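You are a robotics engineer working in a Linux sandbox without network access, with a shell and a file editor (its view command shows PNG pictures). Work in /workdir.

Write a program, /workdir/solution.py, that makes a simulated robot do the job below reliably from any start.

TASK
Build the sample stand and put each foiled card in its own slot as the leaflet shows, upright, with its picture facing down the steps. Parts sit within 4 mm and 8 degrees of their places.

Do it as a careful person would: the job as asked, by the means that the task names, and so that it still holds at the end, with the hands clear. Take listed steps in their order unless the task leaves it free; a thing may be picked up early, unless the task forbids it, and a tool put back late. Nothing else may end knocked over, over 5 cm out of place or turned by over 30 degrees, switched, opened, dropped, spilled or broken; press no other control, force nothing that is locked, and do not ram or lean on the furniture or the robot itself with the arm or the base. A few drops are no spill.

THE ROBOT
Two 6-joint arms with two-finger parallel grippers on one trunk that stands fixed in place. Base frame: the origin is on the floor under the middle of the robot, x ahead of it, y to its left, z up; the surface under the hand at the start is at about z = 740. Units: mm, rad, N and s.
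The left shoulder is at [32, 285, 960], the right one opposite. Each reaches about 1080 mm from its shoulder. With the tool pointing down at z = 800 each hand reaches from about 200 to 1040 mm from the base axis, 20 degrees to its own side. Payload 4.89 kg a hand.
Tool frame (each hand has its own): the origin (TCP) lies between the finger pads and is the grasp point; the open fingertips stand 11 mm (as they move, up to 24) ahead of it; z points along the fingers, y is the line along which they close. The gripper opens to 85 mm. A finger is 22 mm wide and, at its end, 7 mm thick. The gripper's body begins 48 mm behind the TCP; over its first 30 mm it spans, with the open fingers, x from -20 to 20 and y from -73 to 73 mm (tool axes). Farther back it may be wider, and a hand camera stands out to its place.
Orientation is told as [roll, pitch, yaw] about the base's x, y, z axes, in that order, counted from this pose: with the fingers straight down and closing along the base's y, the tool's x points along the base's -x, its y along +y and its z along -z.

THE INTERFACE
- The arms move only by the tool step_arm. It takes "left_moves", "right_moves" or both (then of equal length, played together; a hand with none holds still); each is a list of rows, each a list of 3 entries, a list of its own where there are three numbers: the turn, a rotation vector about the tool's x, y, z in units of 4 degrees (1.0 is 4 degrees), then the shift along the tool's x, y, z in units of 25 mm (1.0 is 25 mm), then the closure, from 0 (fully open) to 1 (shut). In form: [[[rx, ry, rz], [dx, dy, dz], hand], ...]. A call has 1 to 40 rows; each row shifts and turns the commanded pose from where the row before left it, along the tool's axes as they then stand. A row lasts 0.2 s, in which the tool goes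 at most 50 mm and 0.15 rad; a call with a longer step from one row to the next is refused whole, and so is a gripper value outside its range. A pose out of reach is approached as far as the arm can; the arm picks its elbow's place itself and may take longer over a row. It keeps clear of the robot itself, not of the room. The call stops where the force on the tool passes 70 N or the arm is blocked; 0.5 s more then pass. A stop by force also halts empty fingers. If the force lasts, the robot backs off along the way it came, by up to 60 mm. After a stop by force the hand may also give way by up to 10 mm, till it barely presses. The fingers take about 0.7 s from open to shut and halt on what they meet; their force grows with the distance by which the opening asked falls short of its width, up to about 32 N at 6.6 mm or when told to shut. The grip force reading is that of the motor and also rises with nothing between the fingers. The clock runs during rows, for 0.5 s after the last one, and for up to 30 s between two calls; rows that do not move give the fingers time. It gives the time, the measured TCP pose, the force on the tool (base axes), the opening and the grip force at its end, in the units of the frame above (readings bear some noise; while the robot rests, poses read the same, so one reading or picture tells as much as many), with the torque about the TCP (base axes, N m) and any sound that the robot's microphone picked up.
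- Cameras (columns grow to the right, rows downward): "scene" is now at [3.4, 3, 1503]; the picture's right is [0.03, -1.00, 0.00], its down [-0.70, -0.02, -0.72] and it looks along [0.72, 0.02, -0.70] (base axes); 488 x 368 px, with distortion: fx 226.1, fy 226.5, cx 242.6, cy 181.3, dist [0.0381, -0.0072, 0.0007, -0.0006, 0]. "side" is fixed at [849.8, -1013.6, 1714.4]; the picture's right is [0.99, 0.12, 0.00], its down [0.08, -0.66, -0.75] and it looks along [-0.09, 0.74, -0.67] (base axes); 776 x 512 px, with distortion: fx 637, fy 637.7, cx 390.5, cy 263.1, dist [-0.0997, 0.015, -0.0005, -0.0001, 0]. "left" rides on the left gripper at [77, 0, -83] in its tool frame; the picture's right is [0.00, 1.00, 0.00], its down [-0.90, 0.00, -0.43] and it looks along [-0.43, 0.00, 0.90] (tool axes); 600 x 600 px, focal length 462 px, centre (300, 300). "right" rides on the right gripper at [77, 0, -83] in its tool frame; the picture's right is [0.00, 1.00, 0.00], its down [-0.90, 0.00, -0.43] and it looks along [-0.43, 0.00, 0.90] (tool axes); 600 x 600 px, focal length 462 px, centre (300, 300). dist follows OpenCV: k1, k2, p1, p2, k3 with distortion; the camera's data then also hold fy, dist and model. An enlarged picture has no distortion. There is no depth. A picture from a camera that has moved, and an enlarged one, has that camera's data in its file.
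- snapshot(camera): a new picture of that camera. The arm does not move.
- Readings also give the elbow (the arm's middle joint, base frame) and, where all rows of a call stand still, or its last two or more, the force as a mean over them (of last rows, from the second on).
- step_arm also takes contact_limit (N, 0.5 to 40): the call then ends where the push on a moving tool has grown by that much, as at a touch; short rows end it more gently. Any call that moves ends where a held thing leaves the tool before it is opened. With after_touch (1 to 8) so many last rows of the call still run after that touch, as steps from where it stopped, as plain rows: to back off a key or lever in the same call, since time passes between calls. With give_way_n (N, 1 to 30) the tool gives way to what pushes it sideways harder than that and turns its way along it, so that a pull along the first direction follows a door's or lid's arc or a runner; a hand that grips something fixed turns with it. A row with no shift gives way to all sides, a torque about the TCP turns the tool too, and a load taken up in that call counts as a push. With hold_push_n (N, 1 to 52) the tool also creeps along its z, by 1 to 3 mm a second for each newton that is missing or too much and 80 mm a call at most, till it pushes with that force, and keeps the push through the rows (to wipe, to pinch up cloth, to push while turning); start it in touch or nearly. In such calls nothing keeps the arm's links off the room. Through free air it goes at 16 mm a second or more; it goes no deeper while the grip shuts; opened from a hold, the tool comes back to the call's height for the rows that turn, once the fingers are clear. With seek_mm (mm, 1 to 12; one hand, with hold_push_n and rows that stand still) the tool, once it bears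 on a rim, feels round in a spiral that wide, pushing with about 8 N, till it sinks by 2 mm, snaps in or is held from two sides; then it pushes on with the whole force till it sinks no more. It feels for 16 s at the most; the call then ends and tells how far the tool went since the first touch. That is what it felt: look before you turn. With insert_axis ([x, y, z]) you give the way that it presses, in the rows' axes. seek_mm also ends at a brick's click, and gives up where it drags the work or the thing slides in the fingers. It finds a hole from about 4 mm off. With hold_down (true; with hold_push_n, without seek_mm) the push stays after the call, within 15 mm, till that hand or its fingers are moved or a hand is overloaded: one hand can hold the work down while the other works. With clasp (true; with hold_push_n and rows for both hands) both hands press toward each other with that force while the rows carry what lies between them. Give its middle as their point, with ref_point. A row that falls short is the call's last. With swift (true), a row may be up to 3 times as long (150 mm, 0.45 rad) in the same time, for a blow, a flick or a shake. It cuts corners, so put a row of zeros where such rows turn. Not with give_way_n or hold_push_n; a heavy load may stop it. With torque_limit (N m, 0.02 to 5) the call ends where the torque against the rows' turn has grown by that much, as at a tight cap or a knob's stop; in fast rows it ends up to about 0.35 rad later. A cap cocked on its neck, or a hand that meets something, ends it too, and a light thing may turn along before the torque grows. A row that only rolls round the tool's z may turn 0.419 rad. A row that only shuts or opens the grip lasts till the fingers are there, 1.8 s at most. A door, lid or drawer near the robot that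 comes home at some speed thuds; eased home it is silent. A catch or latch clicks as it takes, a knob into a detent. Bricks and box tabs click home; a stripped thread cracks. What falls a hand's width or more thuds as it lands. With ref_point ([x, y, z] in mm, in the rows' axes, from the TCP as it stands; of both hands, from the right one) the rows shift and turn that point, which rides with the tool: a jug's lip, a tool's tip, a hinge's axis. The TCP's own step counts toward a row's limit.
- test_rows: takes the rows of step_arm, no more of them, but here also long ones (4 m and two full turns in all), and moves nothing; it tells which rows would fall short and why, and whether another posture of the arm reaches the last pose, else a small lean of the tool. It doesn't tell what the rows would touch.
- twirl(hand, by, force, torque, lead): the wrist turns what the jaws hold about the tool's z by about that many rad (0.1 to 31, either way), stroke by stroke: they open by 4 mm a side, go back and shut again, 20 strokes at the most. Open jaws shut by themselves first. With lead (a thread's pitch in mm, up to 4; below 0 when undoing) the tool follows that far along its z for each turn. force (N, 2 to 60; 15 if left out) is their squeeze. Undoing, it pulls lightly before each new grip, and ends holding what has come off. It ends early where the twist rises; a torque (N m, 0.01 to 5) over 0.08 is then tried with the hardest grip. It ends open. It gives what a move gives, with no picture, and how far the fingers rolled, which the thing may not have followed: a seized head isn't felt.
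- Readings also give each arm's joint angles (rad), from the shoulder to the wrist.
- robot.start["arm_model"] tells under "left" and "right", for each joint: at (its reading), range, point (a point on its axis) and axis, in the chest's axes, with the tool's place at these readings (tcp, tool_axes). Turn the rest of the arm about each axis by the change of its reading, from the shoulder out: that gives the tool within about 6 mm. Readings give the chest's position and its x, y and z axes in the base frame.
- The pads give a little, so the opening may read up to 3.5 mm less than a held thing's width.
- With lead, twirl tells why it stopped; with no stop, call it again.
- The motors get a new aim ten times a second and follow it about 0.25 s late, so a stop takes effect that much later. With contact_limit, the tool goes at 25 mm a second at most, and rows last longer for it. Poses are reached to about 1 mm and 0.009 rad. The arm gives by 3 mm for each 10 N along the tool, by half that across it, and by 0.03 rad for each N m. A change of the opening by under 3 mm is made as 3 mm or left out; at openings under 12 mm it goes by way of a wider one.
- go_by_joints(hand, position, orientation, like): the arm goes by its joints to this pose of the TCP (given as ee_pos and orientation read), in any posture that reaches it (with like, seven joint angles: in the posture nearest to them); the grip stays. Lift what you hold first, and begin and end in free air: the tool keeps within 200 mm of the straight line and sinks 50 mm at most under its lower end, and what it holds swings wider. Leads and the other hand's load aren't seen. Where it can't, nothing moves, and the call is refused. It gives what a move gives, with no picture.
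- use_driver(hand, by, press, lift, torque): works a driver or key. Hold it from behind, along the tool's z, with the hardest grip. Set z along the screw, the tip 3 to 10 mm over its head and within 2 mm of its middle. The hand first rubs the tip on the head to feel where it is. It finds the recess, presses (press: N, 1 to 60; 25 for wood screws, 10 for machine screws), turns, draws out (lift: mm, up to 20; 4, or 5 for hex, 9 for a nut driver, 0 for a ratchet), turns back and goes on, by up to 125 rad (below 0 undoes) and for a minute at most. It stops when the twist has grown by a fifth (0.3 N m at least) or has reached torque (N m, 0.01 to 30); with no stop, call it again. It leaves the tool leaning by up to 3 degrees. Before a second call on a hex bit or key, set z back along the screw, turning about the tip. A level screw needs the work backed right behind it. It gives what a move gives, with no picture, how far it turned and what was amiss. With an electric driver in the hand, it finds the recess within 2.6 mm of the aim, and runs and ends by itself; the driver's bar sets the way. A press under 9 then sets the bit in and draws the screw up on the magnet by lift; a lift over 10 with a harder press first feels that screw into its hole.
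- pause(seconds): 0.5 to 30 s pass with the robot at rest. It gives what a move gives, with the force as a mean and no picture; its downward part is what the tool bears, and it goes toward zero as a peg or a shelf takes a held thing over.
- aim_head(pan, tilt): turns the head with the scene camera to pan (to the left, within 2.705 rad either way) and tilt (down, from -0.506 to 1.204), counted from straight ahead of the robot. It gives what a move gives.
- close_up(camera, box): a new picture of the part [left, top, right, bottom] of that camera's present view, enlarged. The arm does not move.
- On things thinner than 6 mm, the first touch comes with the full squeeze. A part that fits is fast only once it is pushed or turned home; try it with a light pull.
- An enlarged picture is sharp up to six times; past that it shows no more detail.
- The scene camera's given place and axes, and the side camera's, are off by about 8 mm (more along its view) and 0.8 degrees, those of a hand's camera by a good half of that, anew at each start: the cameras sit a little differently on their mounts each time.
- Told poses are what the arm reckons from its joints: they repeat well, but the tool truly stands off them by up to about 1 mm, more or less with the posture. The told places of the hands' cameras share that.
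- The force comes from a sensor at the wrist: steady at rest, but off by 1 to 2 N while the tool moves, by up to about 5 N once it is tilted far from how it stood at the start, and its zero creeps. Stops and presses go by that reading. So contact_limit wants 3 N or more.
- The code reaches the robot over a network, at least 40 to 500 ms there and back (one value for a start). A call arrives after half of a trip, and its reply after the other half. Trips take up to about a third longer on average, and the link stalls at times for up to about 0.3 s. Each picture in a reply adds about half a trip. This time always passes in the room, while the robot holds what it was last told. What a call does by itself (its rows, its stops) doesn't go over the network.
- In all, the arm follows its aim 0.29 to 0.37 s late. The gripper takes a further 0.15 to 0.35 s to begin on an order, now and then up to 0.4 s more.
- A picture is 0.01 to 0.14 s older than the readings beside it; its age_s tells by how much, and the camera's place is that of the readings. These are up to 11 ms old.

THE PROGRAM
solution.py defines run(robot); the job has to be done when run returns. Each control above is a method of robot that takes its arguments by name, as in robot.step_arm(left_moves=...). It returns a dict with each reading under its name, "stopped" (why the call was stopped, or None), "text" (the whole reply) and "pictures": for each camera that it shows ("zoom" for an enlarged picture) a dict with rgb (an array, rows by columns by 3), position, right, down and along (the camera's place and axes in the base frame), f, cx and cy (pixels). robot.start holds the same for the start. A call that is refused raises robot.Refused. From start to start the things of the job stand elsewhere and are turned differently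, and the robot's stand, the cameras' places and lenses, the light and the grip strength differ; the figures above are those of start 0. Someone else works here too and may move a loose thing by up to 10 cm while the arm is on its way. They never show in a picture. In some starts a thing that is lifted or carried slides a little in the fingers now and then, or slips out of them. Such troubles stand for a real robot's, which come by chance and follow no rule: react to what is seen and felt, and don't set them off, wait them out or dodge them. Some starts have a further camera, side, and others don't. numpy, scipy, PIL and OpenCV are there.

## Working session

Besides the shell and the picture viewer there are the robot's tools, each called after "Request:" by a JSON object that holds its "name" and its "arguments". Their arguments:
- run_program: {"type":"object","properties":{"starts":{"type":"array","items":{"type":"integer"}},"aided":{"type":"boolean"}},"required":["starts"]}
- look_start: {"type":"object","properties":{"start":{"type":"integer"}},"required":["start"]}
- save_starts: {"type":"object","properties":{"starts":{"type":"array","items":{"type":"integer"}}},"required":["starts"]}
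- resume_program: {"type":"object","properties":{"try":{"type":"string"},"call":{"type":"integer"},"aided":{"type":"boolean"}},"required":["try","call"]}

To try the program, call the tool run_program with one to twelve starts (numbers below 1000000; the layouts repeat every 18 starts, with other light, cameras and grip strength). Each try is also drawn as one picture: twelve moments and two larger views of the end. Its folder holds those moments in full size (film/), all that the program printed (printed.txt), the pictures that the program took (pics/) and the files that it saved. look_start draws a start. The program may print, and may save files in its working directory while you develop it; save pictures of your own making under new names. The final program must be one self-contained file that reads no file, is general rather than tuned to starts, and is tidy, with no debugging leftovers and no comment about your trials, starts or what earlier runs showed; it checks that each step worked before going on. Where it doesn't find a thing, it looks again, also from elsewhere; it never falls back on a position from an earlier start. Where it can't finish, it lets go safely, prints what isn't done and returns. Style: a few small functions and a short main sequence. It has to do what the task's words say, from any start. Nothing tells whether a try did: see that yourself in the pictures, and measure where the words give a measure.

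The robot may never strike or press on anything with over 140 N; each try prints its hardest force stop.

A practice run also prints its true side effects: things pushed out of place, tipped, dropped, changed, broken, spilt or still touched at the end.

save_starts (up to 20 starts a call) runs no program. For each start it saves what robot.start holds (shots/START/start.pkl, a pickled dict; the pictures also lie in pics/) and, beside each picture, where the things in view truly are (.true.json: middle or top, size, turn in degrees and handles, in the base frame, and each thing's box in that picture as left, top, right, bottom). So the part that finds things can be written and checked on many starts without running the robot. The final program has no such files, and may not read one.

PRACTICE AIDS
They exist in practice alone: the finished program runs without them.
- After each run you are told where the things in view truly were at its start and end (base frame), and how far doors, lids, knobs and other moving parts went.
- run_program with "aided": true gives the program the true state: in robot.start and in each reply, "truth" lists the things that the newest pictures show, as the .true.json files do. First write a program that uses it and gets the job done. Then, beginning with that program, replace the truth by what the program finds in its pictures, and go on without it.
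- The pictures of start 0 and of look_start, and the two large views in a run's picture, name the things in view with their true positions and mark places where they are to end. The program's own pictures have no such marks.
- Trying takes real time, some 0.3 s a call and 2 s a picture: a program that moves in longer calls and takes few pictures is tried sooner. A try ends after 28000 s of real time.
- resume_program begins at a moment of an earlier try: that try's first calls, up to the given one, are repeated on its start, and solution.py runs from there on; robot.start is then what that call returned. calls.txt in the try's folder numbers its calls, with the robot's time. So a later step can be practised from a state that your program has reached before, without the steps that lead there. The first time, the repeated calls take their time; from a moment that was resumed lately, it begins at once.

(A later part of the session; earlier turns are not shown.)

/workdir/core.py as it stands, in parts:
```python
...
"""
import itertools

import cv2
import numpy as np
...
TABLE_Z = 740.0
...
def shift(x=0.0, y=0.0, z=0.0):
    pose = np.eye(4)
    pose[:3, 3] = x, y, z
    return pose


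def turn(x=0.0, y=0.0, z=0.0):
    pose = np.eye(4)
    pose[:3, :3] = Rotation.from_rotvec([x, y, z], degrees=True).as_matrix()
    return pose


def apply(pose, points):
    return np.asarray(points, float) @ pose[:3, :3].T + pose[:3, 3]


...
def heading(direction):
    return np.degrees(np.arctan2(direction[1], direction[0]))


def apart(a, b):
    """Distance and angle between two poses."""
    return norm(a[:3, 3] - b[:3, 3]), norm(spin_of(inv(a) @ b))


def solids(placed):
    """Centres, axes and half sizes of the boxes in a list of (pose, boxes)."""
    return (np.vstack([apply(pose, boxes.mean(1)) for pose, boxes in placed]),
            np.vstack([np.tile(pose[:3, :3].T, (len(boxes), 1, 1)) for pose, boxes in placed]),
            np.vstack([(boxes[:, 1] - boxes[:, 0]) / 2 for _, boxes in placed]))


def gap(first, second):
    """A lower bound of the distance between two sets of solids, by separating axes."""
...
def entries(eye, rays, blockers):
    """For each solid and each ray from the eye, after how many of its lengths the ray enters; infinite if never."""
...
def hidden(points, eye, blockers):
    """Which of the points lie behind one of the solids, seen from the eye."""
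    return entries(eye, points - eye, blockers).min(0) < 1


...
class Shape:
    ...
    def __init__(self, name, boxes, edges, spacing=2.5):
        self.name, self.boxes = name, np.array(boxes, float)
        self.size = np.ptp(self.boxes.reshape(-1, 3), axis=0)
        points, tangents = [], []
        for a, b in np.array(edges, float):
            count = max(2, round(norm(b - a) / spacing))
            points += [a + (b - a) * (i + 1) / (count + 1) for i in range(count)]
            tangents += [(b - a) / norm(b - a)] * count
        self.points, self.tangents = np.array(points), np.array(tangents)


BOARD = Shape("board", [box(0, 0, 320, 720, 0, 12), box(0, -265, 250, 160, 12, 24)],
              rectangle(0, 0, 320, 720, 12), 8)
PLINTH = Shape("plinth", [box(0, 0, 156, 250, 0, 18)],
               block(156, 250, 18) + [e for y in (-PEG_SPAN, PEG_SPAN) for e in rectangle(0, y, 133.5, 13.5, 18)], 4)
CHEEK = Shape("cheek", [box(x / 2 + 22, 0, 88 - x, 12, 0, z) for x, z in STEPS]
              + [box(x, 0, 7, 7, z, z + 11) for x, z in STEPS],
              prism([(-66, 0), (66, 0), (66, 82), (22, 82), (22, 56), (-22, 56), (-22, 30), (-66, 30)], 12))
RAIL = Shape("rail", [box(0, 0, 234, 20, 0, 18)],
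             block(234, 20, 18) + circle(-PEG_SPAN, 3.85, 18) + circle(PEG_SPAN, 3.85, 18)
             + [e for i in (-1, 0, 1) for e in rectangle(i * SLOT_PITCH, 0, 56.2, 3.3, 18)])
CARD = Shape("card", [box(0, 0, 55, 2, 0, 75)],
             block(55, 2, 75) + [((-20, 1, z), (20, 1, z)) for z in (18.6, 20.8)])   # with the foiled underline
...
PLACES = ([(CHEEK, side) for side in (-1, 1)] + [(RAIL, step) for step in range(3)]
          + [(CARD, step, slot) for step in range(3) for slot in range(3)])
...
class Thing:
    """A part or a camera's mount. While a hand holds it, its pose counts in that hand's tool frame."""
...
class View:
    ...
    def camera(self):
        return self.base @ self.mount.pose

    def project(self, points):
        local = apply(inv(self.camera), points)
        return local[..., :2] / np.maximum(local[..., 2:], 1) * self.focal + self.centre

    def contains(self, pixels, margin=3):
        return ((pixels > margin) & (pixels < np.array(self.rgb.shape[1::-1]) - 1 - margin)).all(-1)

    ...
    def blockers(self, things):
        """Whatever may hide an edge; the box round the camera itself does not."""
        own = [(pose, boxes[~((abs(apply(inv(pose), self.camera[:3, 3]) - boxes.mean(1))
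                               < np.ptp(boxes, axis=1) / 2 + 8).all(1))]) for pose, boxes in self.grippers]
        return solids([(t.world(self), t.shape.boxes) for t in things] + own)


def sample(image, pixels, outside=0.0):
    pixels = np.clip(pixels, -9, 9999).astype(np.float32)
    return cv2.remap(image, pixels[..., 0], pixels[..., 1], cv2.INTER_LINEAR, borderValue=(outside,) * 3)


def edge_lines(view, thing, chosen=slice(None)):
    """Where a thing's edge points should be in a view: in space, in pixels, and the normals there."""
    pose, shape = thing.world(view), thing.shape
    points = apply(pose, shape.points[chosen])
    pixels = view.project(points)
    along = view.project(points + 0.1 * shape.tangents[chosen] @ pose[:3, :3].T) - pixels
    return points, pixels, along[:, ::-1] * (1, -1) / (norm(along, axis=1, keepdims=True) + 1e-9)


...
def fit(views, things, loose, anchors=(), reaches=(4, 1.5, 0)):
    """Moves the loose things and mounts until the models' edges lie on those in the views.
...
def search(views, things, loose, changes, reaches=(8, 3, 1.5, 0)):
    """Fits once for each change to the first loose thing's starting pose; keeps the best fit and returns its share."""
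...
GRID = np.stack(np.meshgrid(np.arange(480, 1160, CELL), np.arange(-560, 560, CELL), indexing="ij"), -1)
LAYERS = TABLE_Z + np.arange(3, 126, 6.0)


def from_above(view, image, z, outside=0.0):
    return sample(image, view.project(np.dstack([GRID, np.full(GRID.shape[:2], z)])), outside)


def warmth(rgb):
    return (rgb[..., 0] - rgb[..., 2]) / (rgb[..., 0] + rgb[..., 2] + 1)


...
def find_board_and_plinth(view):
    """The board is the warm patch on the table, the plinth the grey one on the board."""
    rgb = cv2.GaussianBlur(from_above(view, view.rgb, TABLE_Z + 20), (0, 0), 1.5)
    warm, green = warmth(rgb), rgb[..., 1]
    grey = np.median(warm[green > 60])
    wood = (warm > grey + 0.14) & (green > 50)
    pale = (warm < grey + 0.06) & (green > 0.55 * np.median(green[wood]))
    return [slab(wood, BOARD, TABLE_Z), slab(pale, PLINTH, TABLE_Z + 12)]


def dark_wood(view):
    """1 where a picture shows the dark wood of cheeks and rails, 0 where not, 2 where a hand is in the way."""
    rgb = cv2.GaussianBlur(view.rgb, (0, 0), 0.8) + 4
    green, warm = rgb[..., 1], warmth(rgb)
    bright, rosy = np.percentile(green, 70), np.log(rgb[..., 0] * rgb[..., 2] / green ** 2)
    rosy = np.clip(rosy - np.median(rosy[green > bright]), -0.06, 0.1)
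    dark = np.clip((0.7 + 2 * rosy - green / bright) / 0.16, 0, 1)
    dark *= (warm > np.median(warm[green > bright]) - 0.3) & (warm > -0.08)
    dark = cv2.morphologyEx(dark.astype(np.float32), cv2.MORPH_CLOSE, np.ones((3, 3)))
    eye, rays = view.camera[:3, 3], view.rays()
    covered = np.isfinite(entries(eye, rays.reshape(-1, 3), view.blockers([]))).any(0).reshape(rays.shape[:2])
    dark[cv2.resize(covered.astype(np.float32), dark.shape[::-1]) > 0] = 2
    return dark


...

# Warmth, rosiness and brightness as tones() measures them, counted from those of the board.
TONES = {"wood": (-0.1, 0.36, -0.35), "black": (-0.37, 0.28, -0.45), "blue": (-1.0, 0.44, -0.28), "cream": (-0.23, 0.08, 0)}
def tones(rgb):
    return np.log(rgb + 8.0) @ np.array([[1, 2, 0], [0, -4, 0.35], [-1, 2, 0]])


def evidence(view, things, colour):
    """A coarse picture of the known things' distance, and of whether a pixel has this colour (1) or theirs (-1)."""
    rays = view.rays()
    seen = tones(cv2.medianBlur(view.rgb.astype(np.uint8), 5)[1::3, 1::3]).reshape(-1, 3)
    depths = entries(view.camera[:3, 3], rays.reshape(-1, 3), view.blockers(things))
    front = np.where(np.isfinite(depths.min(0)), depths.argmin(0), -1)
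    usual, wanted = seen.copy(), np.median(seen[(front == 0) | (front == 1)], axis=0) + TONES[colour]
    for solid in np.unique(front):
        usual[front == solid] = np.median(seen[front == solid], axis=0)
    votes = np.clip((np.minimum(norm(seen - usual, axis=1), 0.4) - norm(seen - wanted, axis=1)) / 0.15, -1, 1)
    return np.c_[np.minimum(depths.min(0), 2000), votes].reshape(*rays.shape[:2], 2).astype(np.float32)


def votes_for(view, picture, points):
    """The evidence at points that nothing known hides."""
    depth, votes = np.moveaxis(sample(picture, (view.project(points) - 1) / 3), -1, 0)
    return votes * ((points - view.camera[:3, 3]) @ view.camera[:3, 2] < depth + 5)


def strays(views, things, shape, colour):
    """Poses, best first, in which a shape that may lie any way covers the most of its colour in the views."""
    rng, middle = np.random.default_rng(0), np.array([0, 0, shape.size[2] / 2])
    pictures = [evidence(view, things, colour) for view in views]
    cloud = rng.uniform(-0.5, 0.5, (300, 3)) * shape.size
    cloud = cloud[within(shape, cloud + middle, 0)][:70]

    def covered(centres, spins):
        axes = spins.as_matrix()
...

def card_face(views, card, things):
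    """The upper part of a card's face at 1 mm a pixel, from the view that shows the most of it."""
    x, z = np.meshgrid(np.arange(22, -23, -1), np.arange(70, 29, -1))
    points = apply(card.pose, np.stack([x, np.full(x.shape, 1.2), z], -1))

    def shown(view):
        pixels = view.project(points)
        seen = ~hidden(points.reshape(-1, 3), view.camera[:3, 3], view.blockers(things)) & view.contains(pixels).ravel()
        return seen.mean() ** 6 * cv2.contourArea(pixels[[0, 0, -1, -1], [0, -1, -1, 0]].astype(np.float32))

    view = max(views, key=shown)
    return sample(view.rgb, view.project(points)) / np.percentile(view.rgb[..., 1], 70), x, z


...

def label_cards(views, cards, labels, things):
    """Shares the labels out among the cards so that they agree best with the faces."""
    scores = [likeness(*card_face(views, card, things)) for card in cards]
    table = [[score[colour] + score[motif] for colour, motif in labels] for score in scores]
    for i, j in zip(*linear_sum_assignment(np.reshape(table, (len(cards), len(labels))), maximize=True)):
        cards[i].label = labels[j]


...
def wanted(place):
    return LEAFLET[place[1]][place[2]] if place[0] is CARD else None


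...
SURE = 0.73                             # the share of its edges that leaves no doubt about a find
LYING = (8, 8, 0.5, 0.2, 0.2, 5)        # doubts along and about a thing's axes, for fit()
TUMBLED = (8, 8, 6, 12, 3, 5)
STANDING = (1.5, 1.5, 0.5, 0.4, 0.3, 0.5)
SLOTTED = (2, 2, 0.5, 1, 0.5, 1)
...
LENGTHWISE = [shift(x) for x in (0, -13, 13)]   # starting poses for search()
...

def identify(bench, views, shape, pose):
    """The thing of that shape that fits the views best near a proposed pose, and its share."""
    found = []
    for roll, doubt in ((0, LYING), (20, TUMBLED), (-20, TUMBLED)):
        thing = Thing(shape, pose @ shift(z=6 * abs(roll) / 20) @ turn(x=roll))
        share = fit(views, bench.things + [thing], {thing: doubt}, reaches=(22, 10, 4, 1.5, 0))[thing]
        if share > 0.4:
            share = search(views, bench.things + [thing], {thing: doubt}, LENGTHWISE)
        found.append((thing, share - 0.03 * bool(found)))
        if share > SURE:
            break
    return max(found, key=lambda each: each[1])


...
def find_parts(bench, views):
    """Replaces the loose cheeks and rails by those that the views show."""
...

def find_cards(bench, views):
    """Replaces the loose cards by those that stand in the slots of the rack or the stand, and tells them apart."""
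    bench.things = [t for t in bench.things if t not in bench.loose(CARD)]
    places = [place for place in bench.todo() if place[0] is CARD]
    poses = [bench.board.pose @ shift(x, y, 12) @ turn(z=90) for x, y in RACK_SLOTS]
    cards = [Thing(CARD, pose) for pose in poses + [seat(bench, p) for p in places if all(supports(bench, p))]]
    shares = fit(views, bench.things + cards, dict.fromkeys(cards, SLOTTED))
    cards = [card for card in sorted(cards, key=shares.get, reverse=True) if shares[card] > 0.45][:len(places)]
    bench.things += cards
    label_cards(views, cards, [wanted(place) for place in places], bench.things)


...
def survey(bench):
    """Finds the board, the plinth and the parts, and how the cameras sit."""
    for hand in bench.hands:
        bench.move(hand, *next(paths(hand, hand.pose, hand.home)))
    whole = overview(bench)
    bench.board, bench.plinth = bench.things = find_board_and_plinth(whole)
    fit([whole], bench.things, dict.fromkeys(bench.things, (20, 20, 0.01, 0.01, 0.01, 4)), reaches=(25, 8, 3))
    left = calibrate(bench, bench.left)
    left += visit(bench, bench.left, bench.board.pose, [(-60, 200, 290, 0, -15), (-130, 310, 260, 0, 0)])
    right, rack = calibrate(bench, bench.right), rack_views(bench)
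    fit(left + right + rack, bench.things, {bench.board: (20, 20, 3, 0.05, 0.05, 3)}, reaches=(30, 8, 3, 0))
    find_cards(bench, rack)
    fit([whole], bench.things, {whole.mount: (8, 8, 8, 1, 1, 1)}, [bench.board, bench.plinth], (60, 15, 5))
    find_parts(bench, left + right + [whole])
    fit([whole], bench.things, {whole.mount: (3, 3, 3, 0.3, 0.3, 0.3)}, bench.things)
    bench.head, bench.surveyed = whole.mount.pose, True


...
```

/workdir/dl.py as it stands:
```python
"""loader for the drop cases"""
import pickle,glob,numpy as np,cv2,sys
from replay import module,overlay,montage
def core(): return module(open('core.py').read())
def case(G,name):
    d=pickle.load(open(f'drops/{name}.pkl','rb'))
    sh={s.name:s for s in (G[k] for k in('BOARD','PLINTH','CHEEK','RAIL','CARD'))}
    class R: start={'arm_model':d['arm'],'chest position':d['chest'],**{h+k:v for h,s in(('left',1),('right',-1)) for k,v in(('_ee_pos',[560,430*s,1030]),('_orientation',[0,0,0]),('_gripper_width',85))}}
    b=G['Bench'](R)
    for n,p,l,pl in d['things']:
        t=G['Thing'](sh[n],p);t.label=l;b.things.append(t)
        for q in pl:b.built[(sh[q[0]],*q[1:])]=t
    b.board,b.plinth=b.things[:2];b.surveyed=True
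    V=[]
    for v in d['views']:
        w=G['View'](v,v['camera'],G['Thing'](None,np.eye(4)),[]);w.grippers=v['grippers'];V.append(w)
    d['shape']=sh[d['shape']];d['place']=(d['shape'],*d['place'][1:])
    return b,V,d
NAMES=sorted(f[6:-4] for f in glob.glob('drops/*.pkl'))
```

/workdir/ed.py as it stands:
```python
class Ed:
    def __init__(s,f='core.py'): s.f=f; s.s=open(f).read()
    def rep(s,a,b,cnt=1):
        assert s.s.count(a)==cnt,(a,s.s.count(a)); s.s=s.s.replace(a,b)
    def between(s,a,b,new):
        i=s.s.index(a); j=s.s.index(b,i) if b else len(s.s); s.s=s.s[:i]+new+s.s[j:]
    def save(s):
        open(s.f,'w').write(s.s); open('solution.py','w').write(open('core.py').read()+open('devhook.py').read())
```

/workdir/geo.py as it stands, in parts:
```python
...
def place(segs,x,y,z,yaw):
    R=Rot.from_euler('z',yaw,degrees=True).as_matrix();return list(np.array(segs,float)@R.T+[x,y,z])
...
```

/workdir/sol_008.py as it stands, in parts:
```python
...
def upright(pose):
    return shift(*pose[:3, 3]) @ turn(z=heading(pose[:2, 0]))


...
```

View /workdir/pics/m.png

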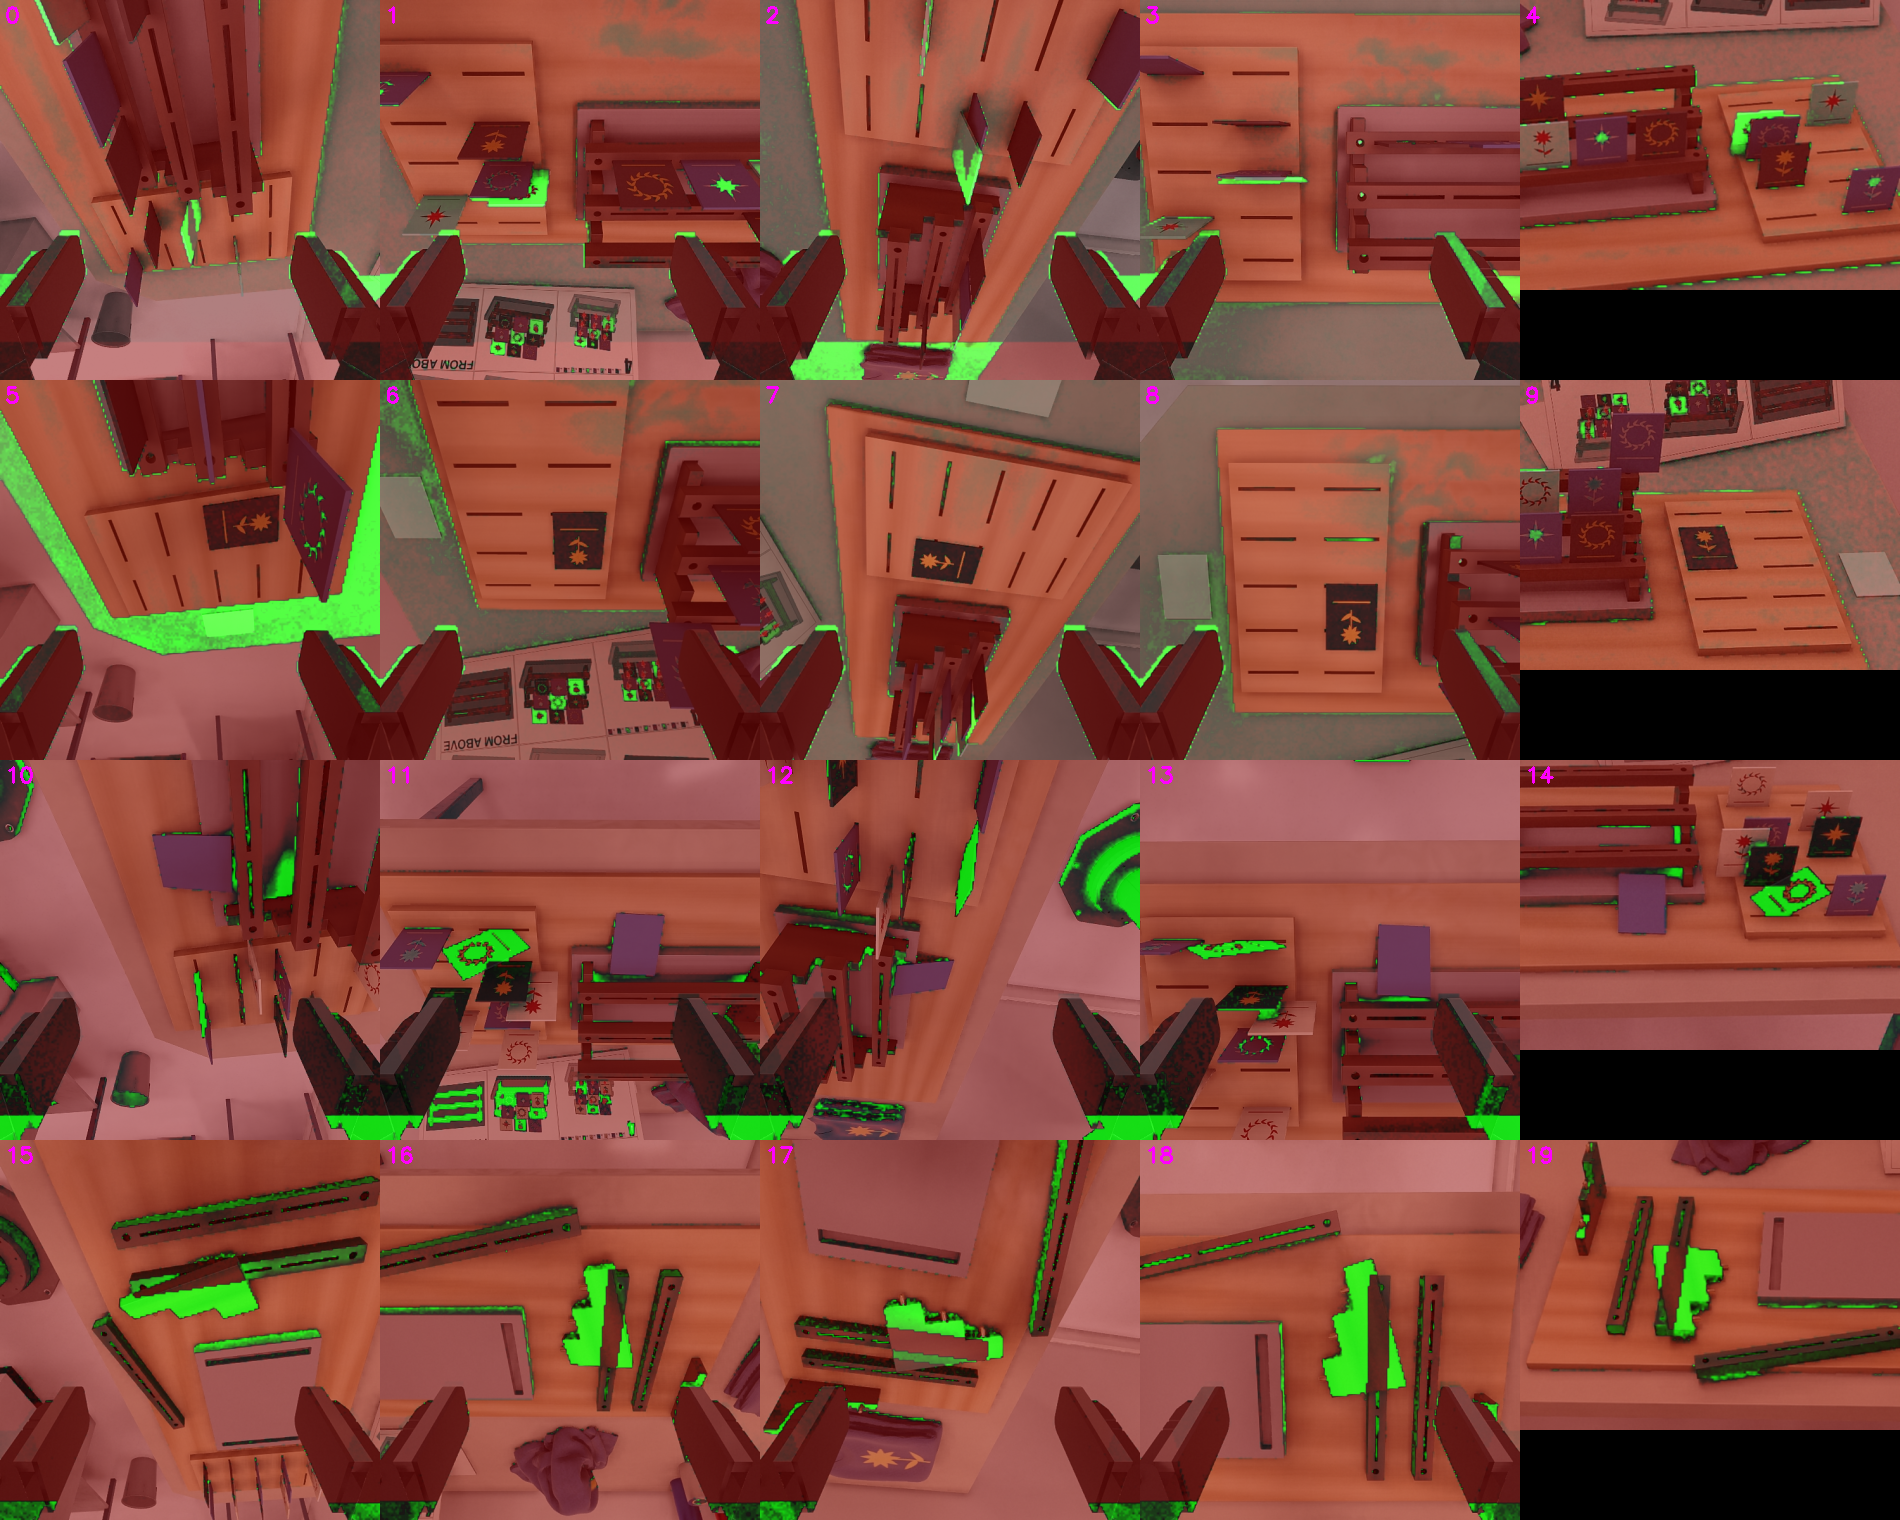

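```bash
cd /workdir && cp core.py core_v5.py && python3 - <<'E'
from ed import Ed
e=Ed()
e.between("def dark_wood(view):","# Warmth, rosiness","")
e.rep('''LAYERS = TABLE_Z + np.arange(3, 126, 6.0)


def from_above(view, image, z, outside=0.0):
    return sample(image, view.project(np.dstack([GRID, np.full(GRID.shape[:2], z)])), outside)
''','')
e.rep("rgb = cv2.GaussianBlur(from_above(view, view.rgb, TABLE_Z + 20), (0, 0), 1.5)","rgb = sample(view.rgb, view.project(np.dstack([GRID, np.full(GRID.shape[:2], TABLE_Z + 20)])))\n    rgb = cv2.GaussianBlur(rgb, (0, 0), 1.5)")
e.between("def sample(image","def edge_lines",'''def sample(image, pixels):
    pixels = np.clip(pixels, -9, 9999).astype(np.float32)
    return cv2.remap(image, pixels[..., 0], pixels[..., 1], cv2.INTER_LINEAR)


''')
e.rep('''        self.size = np.ptp(self.boxes.reshape(-1, 3), axis=0)
''','''        self.size = np.ptp(self.boxes.reshape(-1, 3), axis=0)
        self.middle = np.array([0, 0, self.size[2] / 2])
''')
e.rep('''        self.points, self.tangents = np.array(points), np.array(tangents)
''','''        self.points, self.tangents = np.array(points), np.array(tangents)

    def filling(self, spacing=9):
        """A grid of points inside the shape, counted from its middle."""
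        counts = np.maximum(np.rint(self.size / spacing), 1).astype(int)
        points = ((np.indices(counts).reshape(3, -1).T + 0.5) / counts - 0.5) * self.size
        inside = abs((points + self.middle)[:, None] - self.boxes.mean(1)) < np.ptp(self.boxes, axis=1) / 2
        return points[inside.all(2).any(1)]
''')
e.between("def evidence(view","def votes_for",'''def evidence(view, things, colour):
    """A coarse picture of the known things' distance, and of whether a pixel has this colour (1) or theirs (-1)."""
    rays = view.rays()
    seen = tones(cv2.medianBlur(view.rgb.astype(np.uint8), 5)[1::3, 1::3]).reshape(-1, 3)
    depths = entries(view.camera[:3, 3], rays.reshape(-1, 3), view.blockers(things))
    front = np.where(np.isfinite(depths.min(0)), depths.argmin(0), -1)
    usual, sought = seen.copy(), np.median(seen[(front == 0) | (front == 1)], axis=0) + TONES[colour]
    for solid in np.unique(front):
        usual[front == solid] = np.median(seen[front == solid], axis=0)
    votes = np.clip((np.minimum(norm(seen - usual, axis=1), 0.4) - norm(seen - sought, axis=1)) / 0.15, -1, 1)
    votes *= np.clip(norm(usual - sought, axis=1) / 0.1 - 1.5, 0, 1)
    return np.c_[np.minimum(depths.min(0), 2000), votes].reshape(*rays.shape[:2], 2).astype(np.float32)


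''')
e.between("def strays(views","def card_face",'''def coverage(pictures, shape, centres, spins):
    """For each of these poses of a shape, the evidence summed over its outlines in all views."""
    axes, total = spins.as_matrix(), 0
    points = centres[:, None] + shape.filling() @ axes.swapaxes(1, 2)
    for view, picture in pictures.items():
        sight = centres - view.camera[:3, 3]
        area = abs(sight[:, None] @ axes)[:, 0] @ (1 / shape.size) / norm(sight, axis=1)
        total += area * votes_for(view, picture, points).mean(1)
    return total


def proposals(views, things, shape, colour, brood=40):
    """Distinct poses, best first, in which a shape covers its colour in the views; they are bred from random ones."""
    rng, pictures = np.random.default_rng(len(things)), {view: evidence(view, things, colour) for view in views}
    places = apply(things[0].pose, rng.uniform((-260, -460, 5), (260, 460, 170), (500, 400, 3)))
    support = sum(votes_for(view, picture, places) for view, picture in pictures.items())
    centres = np.repeat(places.reshape(-1, 3)[np.argsort(-support.ravel())[:200]], 20, axis=0)
    spins = Rotation.random(len(centres), rng)
    best = np.argsort(-coverage(pictures, shape, centres, spins))[:30]
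    for scale in np.geomspace(22, 1.5, 24):
        steps, turns = rng.normal(0, scale, (2, len(best), brood, 3))
        turns[:, 1:7] += np.vstack([90 * np.eye(3), 180 * np.eye(3)])
        steps[:, 0] = turns[:, 0] = 0
        centres = centres[best.repeat(brood)] + steps.reshape(-1, 3)
        spins = spins[best.repeat(brood)] * Rotation.from_rotvec(turns.reshape(-1, 3), degrees=True)
        scores = coverage(pictures, shape, centres, spins)
        best = scores.reshape(-1, brood).argmax(1) + brood * np.arange(len(best))
    best = best[np.argsort(-scores[best])]
    return [shift(*centres[k]) @ turn(*spins[k].as_rotvec(degrees=True)) @ shift(*-shape.middle)
            for rank, k in enumerate(best) if (norm(centres[best[:rank]] - centres[k], axis=1) > 7).all()]


''')
e.between("def card_face","def label_cards",'''def face(views, thing, things, points):
    """The colours at points on a thing's face, from the view that shows it best, and which of them it shows."""
    points, faces = apply(thing.pose, points), []
    for view in views:
        pixels = view.project(points)
        seen = ~hidden(points.reshape(-1, 3), view.camera[:3, 3], view.blockers(things)).reshape(points.shape[:2])
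        seen &= view.contains(pixels)
        size = cv2.contourArea(pixels[[0, 0, -1, -1], [0, -1, -1, 0]].astype(np.float32))
        faces.append((seen.mean() ** 6 * size, sample(view.rgb, pixels) / np.percentile(view.rgb[..., 1], 70), seen))
    return max(faces, key=lambda each: each[0])[1:]


def agreement(values, pattern, seen):
    """Above 0 where what is seen of a face follows a pattern, below 0 where it does not."""
    if seen.mean() < 0.3 or np.ptp(pattern[seen] * 1) * np.ptp(values[seen]) == 0:
        return 0
    return (np.corrcoef(values[seen], pattern[seen])[0, 1] - 0.3) * seen.mean()


def likeness(views, card, things):
    """How well a card's face agrees with each colour and each motif."""
    x, z = np.meshgrid(np.arange(22, -23, -1), np.arange(70, 29, -1))
    colours, seen = face(views, card, things, np.stack([x, np.full(x.shape, 1.2), z], -1))
    paper = np.median(colours[seen | ~seen.any()], axis=0)
    foil = cv2.GaussianBlur(norm(colours - paper, axis=2).astype(np.float32), (0, 0), 1.2)
    radius, level = np.hypot(x, z - 49.5), abs(z - 49.5)
    motifs = {"wreath": abs(radius - 14.5) < 3,
              "star": (radius < 6) | ((radius < 14) & (np.minimum(abs(x), level) < 1.5)),
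              "flower": (np.hypot(x, z - 57) < 8) | ((abs(x) < 9) & (abs(z - 37 - abs(x) / 2) < 2))}
    scores, blue = {name: agreement(foil, mask, seen) for name, mask in motifs.items()}, -3 * warmth(paper)
    return {**scores, "blue": blue, "cream": paper[0] - blue / 2, "black": 0.7 - paper[2] - blue / 2}


def marks(views, part, things):
    """How well the views bear out a card's motif, or a rail's slots, on the side where they should be."""
    if part.shape is CARD:
        return likeness(views, part, things)[part.label[1]]
    x, y = np.meshgrid(np.arange(-90, 91, 2), np.arange(-7, 8))
    colours, seen = face(views, part, things, np.stack([x, y, np.full(x.shape, 18.2)], -1))
    return agreement(-colours.sum(2), abs(y) < 2, seen)


def turn_to_marks(views, part, things):
    """Of the poses with the same outline, gives a card or a rail the one that its marks speak for."""
    flips = {CARD: [turn(), turn(z=180), turn(y=180), turn(x=180)], RAIL: [turn(x=a) for a in (0, 90, 180, 270)]}
    options = []
    for pose in [part.pose @ shift(*part.shape.middle) @ flip @ shift(*-part.shape.middle) for flip in flips[part.shape]]:
        part.pose = pose
        options.append((marks(views, part, things) + 0.03 * pose[2, 2] - 0.02 * pose[0, 2], pose))
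    part.pose = max(options, key=lambda option: option[0])[1]


''')
e.rep("scores = [likeness(*card_face(views, card, things)) for card in cards]","scores = [likeness(views, card, things) for card in cards]")
e.between("def identify(bench","def find_cards",'''def upright(bench, pose):
    """The pose of a part that stands level on the board at this place."""
    return shift(*pose[:2, 3], bench.board.pose[2, 3] + 12.5) @ turn(z=heading(pose[:2, 0]))


def level(bench, part):
    distance, angle = apart(part.pose, upright(bench, part.pose))
    return distance < 3 and angle < 4


def identify(bench, views, shape, label, pose):
    """The part that fits the views best near a proposed pose, and its share."""
    part, rolls = Thing(shape, pose), [turn(x=a) for a in (0, 30, 60)]
    part.label, part.pivot, things = label, shape.middle, bench.things + [part]
    share = search(views, things, {part: TUMBLED}, rolls if shape is RAIL else rolls[:1], (12, 5, 2, 0))
    if share > 0.25:
        if shape is not CHEEK:
            turn_to_marks(views, part, things)
        share = search(views, things, {part: TUMBLED}, LENGTHWISE)
    part.pivot = np.zeros(3)
    if level(bench, part):
        part.pose = upright(bench, part.pose)
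        share = fit(views, things, {part: LYING})[part]
    return part, share


def overlaps(part, things):
    return any(gap(solids([(part.pose, part.shape.boxes)]), solids([(t.pose, t.shape.boxes)])) < -5 for t in things)


def lacking(bench):
    """The shape and the label of each part that is not known to be anywhere."""
    needed = Counter((place[0], wanted(place)) for place in PLACES)
    return list((needed - Counter((t.shape, t.label) for t in bench.things)).elements())


def find_part(bench, views, shape, label, least):
    """Adds the best find of a part of this kind to the known things, if the views bear out this share of it."""
    best = None
    for pose in proposals(views, bench.things, shape, label[0] if label else "wood")[:6]:
        part, share = identify(bench, views, shape, label, pose)
        if share > least and not overlaps(part, [t for t in bench.things if t.shape is shape]):
            best, least = part, share
        if best and least > SURE:
            break
    if best:
        bench.things.append(best)
        bench.focus = best.pose[:2, 3]


def find_lacking(bench, views):
    """Finds the parts that are plain to see first, since they help to tell what hides the others."""
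    for least in (SURE, SURE, 0.55):
        for shape, label in lacking(bench)[::-1]:
            find_part(bench, views, shape, label, least)


''')
e.rep("import itertools\n","import itertools\nfrom collections import Counter\n")
e.rep("TUMBLED = (8, 8, 6, 12, 3, 5)","TUMBLED = (6, 6, 6, 8, 8, 8)")
e.rep("find_parts(bench, left + right + [whole])","find_lacking(bench, left + right + [whole])")
e.save()
E
cat > tstray.py <<'E'
from dl import *
import time
G=core();globals().update({k:v for k,v in G.items() if not k.startswith('__')})
np.set_printoptions(precision=1,suppress=True,linewidth=150)
import os
os.makedirs('found',exist_ok=True)
idf=G['identify'];L=[]
def ident(*a):
    o=idf(*a);L.append('%s%.2f'%(a[2].name[0:2],o[1]));return o
G['identify']=ident
for name in [n for n in NAMES if len(sys.argv)<2 or any(n.startswith(a) for a in sys.argv[1:])]:
    b,V,d=case(G,name);sh=d['shape'];t0=time.time();L.clear()
    loose=b.loose(sh) if sh is CARD else b.loose(CHEEK,RAIL)
    shares=fit(V,b.things,dict.fromkeys(loose,SLOTTED)) if loose else {}
    gone=[t for t in loose if shares[t]<.6 and sh is not CARD]
    b.things=[t for t in b.things if t not in gone]
    old=list(b.things);G['find_lacking'](b,V);out=[]
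    for t in b.things:
        if t in old:continue
        c=apply(t.pose,t.shape.middle);T=[q for q in d['truth'] if (t.label[1] if t.label else t.shape.name) in q['name']]
        tr=min(T,key=lambda q:norm(c-q['centre']))
        out.append('%s e%.1f tilt %.0f/%d face %s'%(t.label or t.shape.name,norm(c-tr['centre']),np.degrees(np.arccos(np.clip(t.pose[2,2],-1,1))),tr['tilt'],t.pose[:3,1]))
    print(name,'%.0fs'%(time.time()-t0),'kept',np.array(list(shares.values()))*10,' '.join(L[:14]),'\n    ',' | '.join(out),'LACK',[l or s.name for s,l in lacking(b)])
    pickle.dump([(t.shape.name,t.pose,t.label) for t in b.things if t not in old or sh is not CARD],open(f'found/{name}.pkl','wb'))
E
python3 tstray.py
```

```text
013_0 3s kept [7.8 8.2 8.5 9.3 8.6 7.8 9.4 9.6] ca0.90 
     ('cream', 'flower') e1.6 tilt 1/0 face [-1. -0. -0.] LACK []
013_1 5s kept [ 7.7  8.2 10.   8.4  7.9  9.3  8.6] ca0.93 ca0.85 
     ('blue', 'star') e0.8 tilt 111/110 face [ 0.4 -0.  -0.9] | ('cream', 'flower') e1.5 tilt 0/0 face [-1. -0. -0.] LACK []
013_2 6s kept [7.7 8.7 8.9 8.3 7.2 9.3] ca0.89 ca0.92 ca0.95 
     ('black', 'wreath') e1.1 tilt 51/51 face [-1. -0.  0.] | ('blue', 'star') e0.6 tilt 111/110 face [ 0.4 -0.  -0.9] | ('cream', 'flower') e1.7 tilt 0/0 face [-1. -0.  0.] LACK []
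014_0 3s kept [9.2 8.3 8.7 8.7 8.7] ca0.96 
     ('black', 'star') e0.7 tilt 90/90 face [-1.  0. -0.] LACK []
014_1 6s kept [10.   7.9  7.9  8.6] ca0.88 ca0.91 
     ('cream', 'wreath') e1.1 tilt 66/66 face [-1.  0.  0.] | ('black', 'star') e0.9 tilt 90/90 face [-1.  0. -0.] LACK []
014_2 8s kept [9.  4.6 8.9] ca0.96 ca0.84 ca0.96 
     ('blue', 'flower') e0.8 tilt 32/32 face [-0.8 -0.1  0.5] | ('cream', 'wreath') e1.3 tilt 66/66 face [-1. -0.  0.] | ('black', 'star') e0.8 tilt 90/90 face [ 1. -0. -0.] LACK []
015_0 2s kept [4.1 8.3 7.6 7.9] ca0.75 
     ('cream', 'wreath') e0.5 tilt 12/11 face [-1.  -0.  -0.2] LACK []
015_1 11s kept [3.  3.6 6.5] ca0.90 ca0.06 ca0.06 ca0.04 ca0.03 ca0.01 ca0.10 ca0.06 ca0.06 ca0.04 ca0.03 ca0.01 ca0.10 ca0.06 
     ('blue', 'flower') e0.8 tilt 78/78 face [-0.2  0.   1. ] LACK [('cream', 'wreath')]
016_0 18s kept [8.1 7.3] ca0.35 ca0.33 ca0.39 ca0.20 ca0.38 ca0.23 ca0.35 ca0.33 ca0.39 ca0.20 ca0.38 ca0.23 ca0.35 ca0.33 
      LACK [('blue', 'wreath')]
016_1 4s kept [8.4] ca0.97 ca0.83 
     ('black', 'flower') e0.9 tilt 90/90 face [-0.  0.  1.] | ('blue', 'wreath') e1.6 tilt 0/0 face [-1.  0.  0.] LACK []
016_2 11s kept [] ca0.18 ca0.02 ca0.02 ca0.19 ca0.08 ca0.02 ca0.99 ca0.85 ca0.24 ca0.22 ca0.45 ca0.17 ca0.20 ca0.03 
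     ('black', 'flower') e0.7 tilt 90/90 face [-0.  0.  1.] | ('blue', 'wreath') e1.3 tilt 0/0 face [-1.  0.  0.] LACK [('cream', 'star')]
017_0 3s kept [9.  6.6 9.9 9.8] ch0.90 
     cheek e0.3 tilt 109/110 face [ 0.  -0.3  0.9] LACK []
017_1 5s kept [6.3 9.8 9.1] ch0.89 ch0.94 
     cheek e0.3 tilt 110/110 face [-0.  -0.3  0.9] | cheek e0.4 tilt 0/0 face [0. 1. 0.] LACK []
018_0 5s kept [7.2 9.2] ra0.92 
     rail e0.5 tilt 0/0 face [ 0.6 -0.8 -0. ] LACK []
018_1 8s kept [9.2] ra0.94 ra0.97 
     rail e1.0 tilt 90/90 face [ 0. -0. -1.] | rail e1.3 tilt 0/0 face [-0.3  1.   0. ] LACK []
018_2 14s kept [] ra0.31 ra0.87 ra0.25 ra0.90 ra0.88 
     rail e1.0 tilt 9/9 face [-0.8 -0.6 -0.1] | rail e1.1 tilt 0/0 face [ 0.3 -1.  -0. ] | rail e1.0 tilt 90/90 face [-0.  0. -1.] LACK []
019_0 3s kept [9.3 8.9 9.5 9.1] ch0.92 
     cheek e0.8 tilt 90/90 face [ 0. -0.  1.] LACK []
019_1 27s kept [7.8 8.3 8.4] ch0.50 ch0.24 ch0.46 ch0.38 ch0.19 ch0.16 ch0.50 ch0.24 ch0.46 ch0.38 ch0.19 ch0.16 ch0.50 ch0.24 
      LACK ['cheek', 'cheek']
020_0 3s kept [7.7 8.4] ra0.92 
     rail e0.9 tilt 0/0 face [-0.4  0.9  0. ] LACK []
```

```bash
cd /workdir && python3 - <<'E'
from ed import Ed
e=Ed()
e.between("def proposals(views","def face(views",'''def proposals(views, things, shape, colour):
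    """Distinct poses, best first, in which a shape covers its colour in the views; they are bred from random ones."""
    pictures, brood = {view: evidence(view, things, colour) for view in views}, 40
    places = apply(things[0].pose, CHANCE.uniform((-260, -460, 5), (260, 460, 180), (500, 400, 3)))
    support = sum(votes_for(view, picture, places) for view, picture in pictures.items())
    places = places.reshape(-1, 3)[np.argsort(-support.ravel())]
    centres = places[np.sort(np.unique(places[:9000] // 25, axis=0, return_index=True)[1])[:120]]
    spins = Rotation.random(len(centres), CHANCE)
    for scale in (90, 45, *np.geomspace(25, 1.2, 26)):
        steps, turns = CHANCE.normal(0, 1, (2, len(centres), brood, 3)) * np.reshape((min(scale, 15), scale), (2, 1, 1, 1))
        turns[:, 1:7] += np.vstack([90 * np.eye(3), 180 * np.eye(3)])
        steps[:, 0] = turns[:, 0] = 0
        spins = spins[np.arange(len(centres)).repeat(brood)] * Rotation.from_rotvec(turns.reshape(-1, 3), degrees=True)
        centres = (centres[:, None] + steps).reshape(-1, 3)
        scores = coverage(pictures, shape, centres, spins)
        best = scores.reshape(-1, brood).argmax(1) + np.arange(0, len(scores), brood)
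        best = best[np.argsort(-scores[best])][:max(25, int(0.9 * len(best)))]
        centres, spins = centres[best], spins[best]
    return [shift(*centre) @ turn(*spins[k].as_rotvec(degrees=True)) @ shift(*-shape.middle)
            for k, centre in enumerate(centres) if (norm(centres[:k] - centre, axis=1) > 7).all()]


''')
e.rep("CELL = 2.0\n","CHANCE = np.random.default_rng(0)\nCELL = 2.0\n")
e.save()
E
python3 tstray.py 015_0 016_0 019_1 018_2 017 014_2; cat tsurv.py
```

```text
014_2 12s kept [9.  4.6 8.9] ca0.96 ca0.16 ca0.03 ca0.08 ca0.06 ca0.07 ca0.08 ca0.96 ca0.06 ca0.07 ca0.09 ca0.04 ca0.09 ca0.09 
     ('blue', 'flower') e0.8 tilt 32/32 face [-0.8 -0.1  0.5] | ('black', 'star') e0.8 tilt 90/90 face [ 1. -0. -0.] LACK [('cream', 'wreath')]
015_0 9s kept [4.1 8.3 7.6 7.9] ca0.07 ca0.17 ca0.05 ca0.12 ca0.11 ca0.06 ca0.27 ca0.11 ca0.20 ca0.04 ca0.08 ca0.08 ca0.75 
     ('cream', 'wreath') e0.5 tilt 11/11 face [-1.  -0.  -0.2] LACK []
016_0 10s kept [8.1 7.3] ca0.24 ca0.34 ca0.41 ca0.22 ca0.34 ca0.37 ca0.91 
     ('blue', 'wreath') e0.9 tilt 1/0 face [-1.  0. -0.] LACK []
017_0 9s kept [9.  6.6 9.9 9.8] ch0.42 ch0.37 ch0.19 ch0.21 ch0.90 
     cheek e0.3 tilt 109/110 face [ 0.  -0.3  0.9] LACK []
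017_1 7s kept [6.3 9.8 9.1] ch0.89 ch0.94 
     cheek e0.3 tilt 110/110 face [-0.  -0.3  0.9] | cheek e0.4 tilt 0/0 face [0. 1. 0.] LACK []
018_2 14s kept [] ra0.39 ra0.90 ra0.87 ra0.90 
     rail e1.0 tilt 9/9 face [0.8 0.6 0.1] | rail e0.9 tilt 89/90 face [-0.  0.  1.] | rail e1.1 tilt 0/0 face [ 0.3 -1.  -0. ] LACK []
019_1 20s kept [7.8 8.3 8.4] ch0.51 ch0.24 ch0.49 ch0.24 ch0.41 ch0.61 ch0.20 ch0.51 ch0.22 ch0.64 ch0.23 ch0.78 
     cheek e1.1 tilt 103/104 face [-0.  -0.2  1. ] | cheek e1.4 tilt 90/90 face [0. 0. 1.] LACK []
import sys,io,contextlib,re
from replay import *
cv2.setNumThreads(1)
for run in sys.argv[1:]:
    G=module();rb=Replay(load(run));G['_cur'][0]=rb;buf=io.StringIO()
    with contextlib.redirect_stdout(buf):
        try:G['_survey'](G['Bench'](rb))
        except End:print('END')
        except G['Trouble'] as t:print('TROUBLE',t)
    out=[]
    for l in buf.getvalue().splitlines():
        m=re.search(r'(fit|search)\((\d+) views\) (\w+) (\d\.\d\d)',l)
        if m: out.append('%s%s:%s'%(m[1][0],m[3][:2],m[4][1:] if m[4][0]=='0' else '1')+(' ['+l.split('|')[1].strip()+']' if m[3]=='card' else ''))
        elif 'END' in l or 'TROUBLE' in l: out.append(l)
    print(run,' '.join(out),flush=True)
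```

```bash
cd /workdir && python3 - <<'E'
from ed import Ed
e=Ed()
e.rep("votes *= np.clip(norm(usual - sought, axis=1) / 0.1 - 1.5, 0, 1)","votes *= np.clip(norm(usual - sought, axis=1) / 0.1 - 1.5, 0, 1) * np.where(front < 0, 0.25, 1)")
e.rep("CHANCE.uniform((-260, -460, 5), (260, 460, 180), (500, 400, 3))","CHANCE.uniform((-190, -390, 5), (190, 390, 180), (500, 400, 3))")
e.rep("    support = sum(votes_for(view, picture, places) for view, picture in pictures.items())\n","    votes = np.array([votes_for(view, picture, places) for view, picture in pictures.items()])\n    support = np.minimum(votes, 2 * votes).sum(0)\n")
e.save()
E
python3 tstray.py | cut -c1-200
```

```text
013_0 3s kept [7.8 8.2 8.5 9.3 8.6 7.8 9.4 9.6] ca0.90 
     ('cream', 'flower') e1.6 tilt 1/0 face [-1. -0. -0.] LACK []
013_1 5s kept [ 7.7  8.2 10.   8.4  7.9  9.3  8.6] ca0.93 ca0.84 
     ('blue', 'star') e0.8 tilt 111/110 face [ 0.4 -0.  -0.9] | ('cream', 'flower') e1.5 tilt 0/0 face [-1. -0. -0.] LACK []
013_2 8s kept [7.7 8.7 8.9 8.3 7.2 9.3] ca0.89 ca0.92 ca0.95 
     ('black', 'wreath') e1.1 tilt 51/51 face [-1. -0.  0.] | ('blue', 'star') e0.6 tilt 111/110 face [ 0.4 -0.  -0.9] | ('cream', 'flower') e1.7 tilt 0/0 face [-1. -0.  0.] LACK []
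014_0 3s kept [9.2 8.3 8.7 8.7 8.7] ca0.96 
     ('black', 'star') e0.7 tilt 90/90 face [-1.  0. -0.] LACK []
014_1 5s kept [10.   7.9  7.9  8.6] ca0.88 ca0.91 
     ('cream', 'wreath') e1.1 tilt 66/66 face [-1.  0.  0.] | ('black', 'star') e0.9 tilt 90/90 face [-1.  0. -0.] LACK []
014_2 7s kept [9.  4.6 8.9] ca0.96 ca0.84 ca0.95 
     ('blue', 'flower') e0.8 tilt 32/32 face [-0.8 -0.1  0.5] | ('cream', 'wreath') e1.3 tilt 66/66 face [-1. -0.  0.] | ('black', 'star') e0.8 tilt 90/90 face [ 1. -0. -0.] LACK []
015_0 3s kept [4.1 8.3 7.6 7.9] ca0.75 
     ('cream', 'wreath') e0.5 tilt 12/11 face [-1.  -0.  -0.2] LACK []
015_1 16s kept [3.  3.6 6.5] ca0.90 ca0.66 ca0.10 ca0.16 ca0.20 ca0.04 ca0.06 ca0.69 ca0.12 ca0.18 ca0.07 ca0.12 ca0.16 ca0.82 
     ('blue', 'flower') e0.9 tilt 78/78 face [-0.2  0.   1. ] LACK [('cream', 'wreath')]
016_0 3s kept [8.1 7.3] ca0.91 
     ('blue', 'wreath') e0.8 tilt 1/0 face [-1.  0. -0.] LACK []
016_1 6s kept [8.4] ca0.97 ca0.83 
     ('black', 'flower') e0.9 tilt 90/90 face [-0.  0.  1.] | ('blue', 'wreath') e1.6 tilt 0/0 face [-1.  0.  0.] LACK []
016_2 14s kept [] ca0.07 ca0.01 ca0.05 ca0.07 ca0.07 ca0.18 ca0.99 ca0.85 ca0.03 ca0.20 ca0.10 ca0.18 ca0.01 ca0.06 
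     ('black', 'flower') e0.7 tilt 90/90 face [-0.  0.  1.] | ('blue', 'wreath') e1.3 tilt 0/0 face [-1.  0.  0.] LACK [('cream', 'star')]
017_0 7s kept [9.  6.6 9.9 9.8] ch0.54 ch0.22 ch0.21 ch0.90 
     cheek e0.3 tilt 109/110 face [ 0.  -0.3  0.9] LACK []
017_1 6s kept [6.3 9.8 9.1] ch0.89 ch0.94 
     cheek e0.3 tilt 110/110 face [-0.  -0.3  0.9] | cheek e0.4 tilt 0/0 face [0. 1. 0.] LACK []
018_0 5s kept [7.2 9.2] ra0.92 
     rail e0.5 tilt 0/0 face [ 0.6 -0.8 -0. ] LACK []
018_1 11s kept [9.2] ra0.94 ra0.61 ra0.97 
     rail e1.0 tilt 90/90 face [ 0. -0. -1.] | rail e1.3 tilt 0/0 face [-0.3  1.   0. ] LACK []
018_2 11s kept [] ra0.76 ra0.89 ra0.90 
     rail e1.0 tilt 89/90 face [-0.  0.  1.] | rail e1.1 tilt 0/0 face [ 0.3 -1.  -0. ] | rail e1.0 tilt 9/9 face [0.8 0.6 0.1] LACK []
019_0 3s kept [9.3 8.9 9.5 9.1] ch0.92 
     cheek e0.8 tilt 90/90 face [ 0. -0.  1.] LACK []
019_1 16s kept [7.8 8.3 8.4] ch0.56 ch0.22 ch0.56 ch0.21 ch0.46 ch0.22 ch0.84 ch0.78 
     cheek e0.7 tilt 104/104 face [-0.  -0.2  1. ] | cheek e1.4 tilt 90/90 face [0. 0. 1.] LACK []
020_0 5s kept [7.7 8.4] ra0.92 
     rail e0.9 tilt 0/0 face [ 0.4 -0.9 -0. ] LACK []
```

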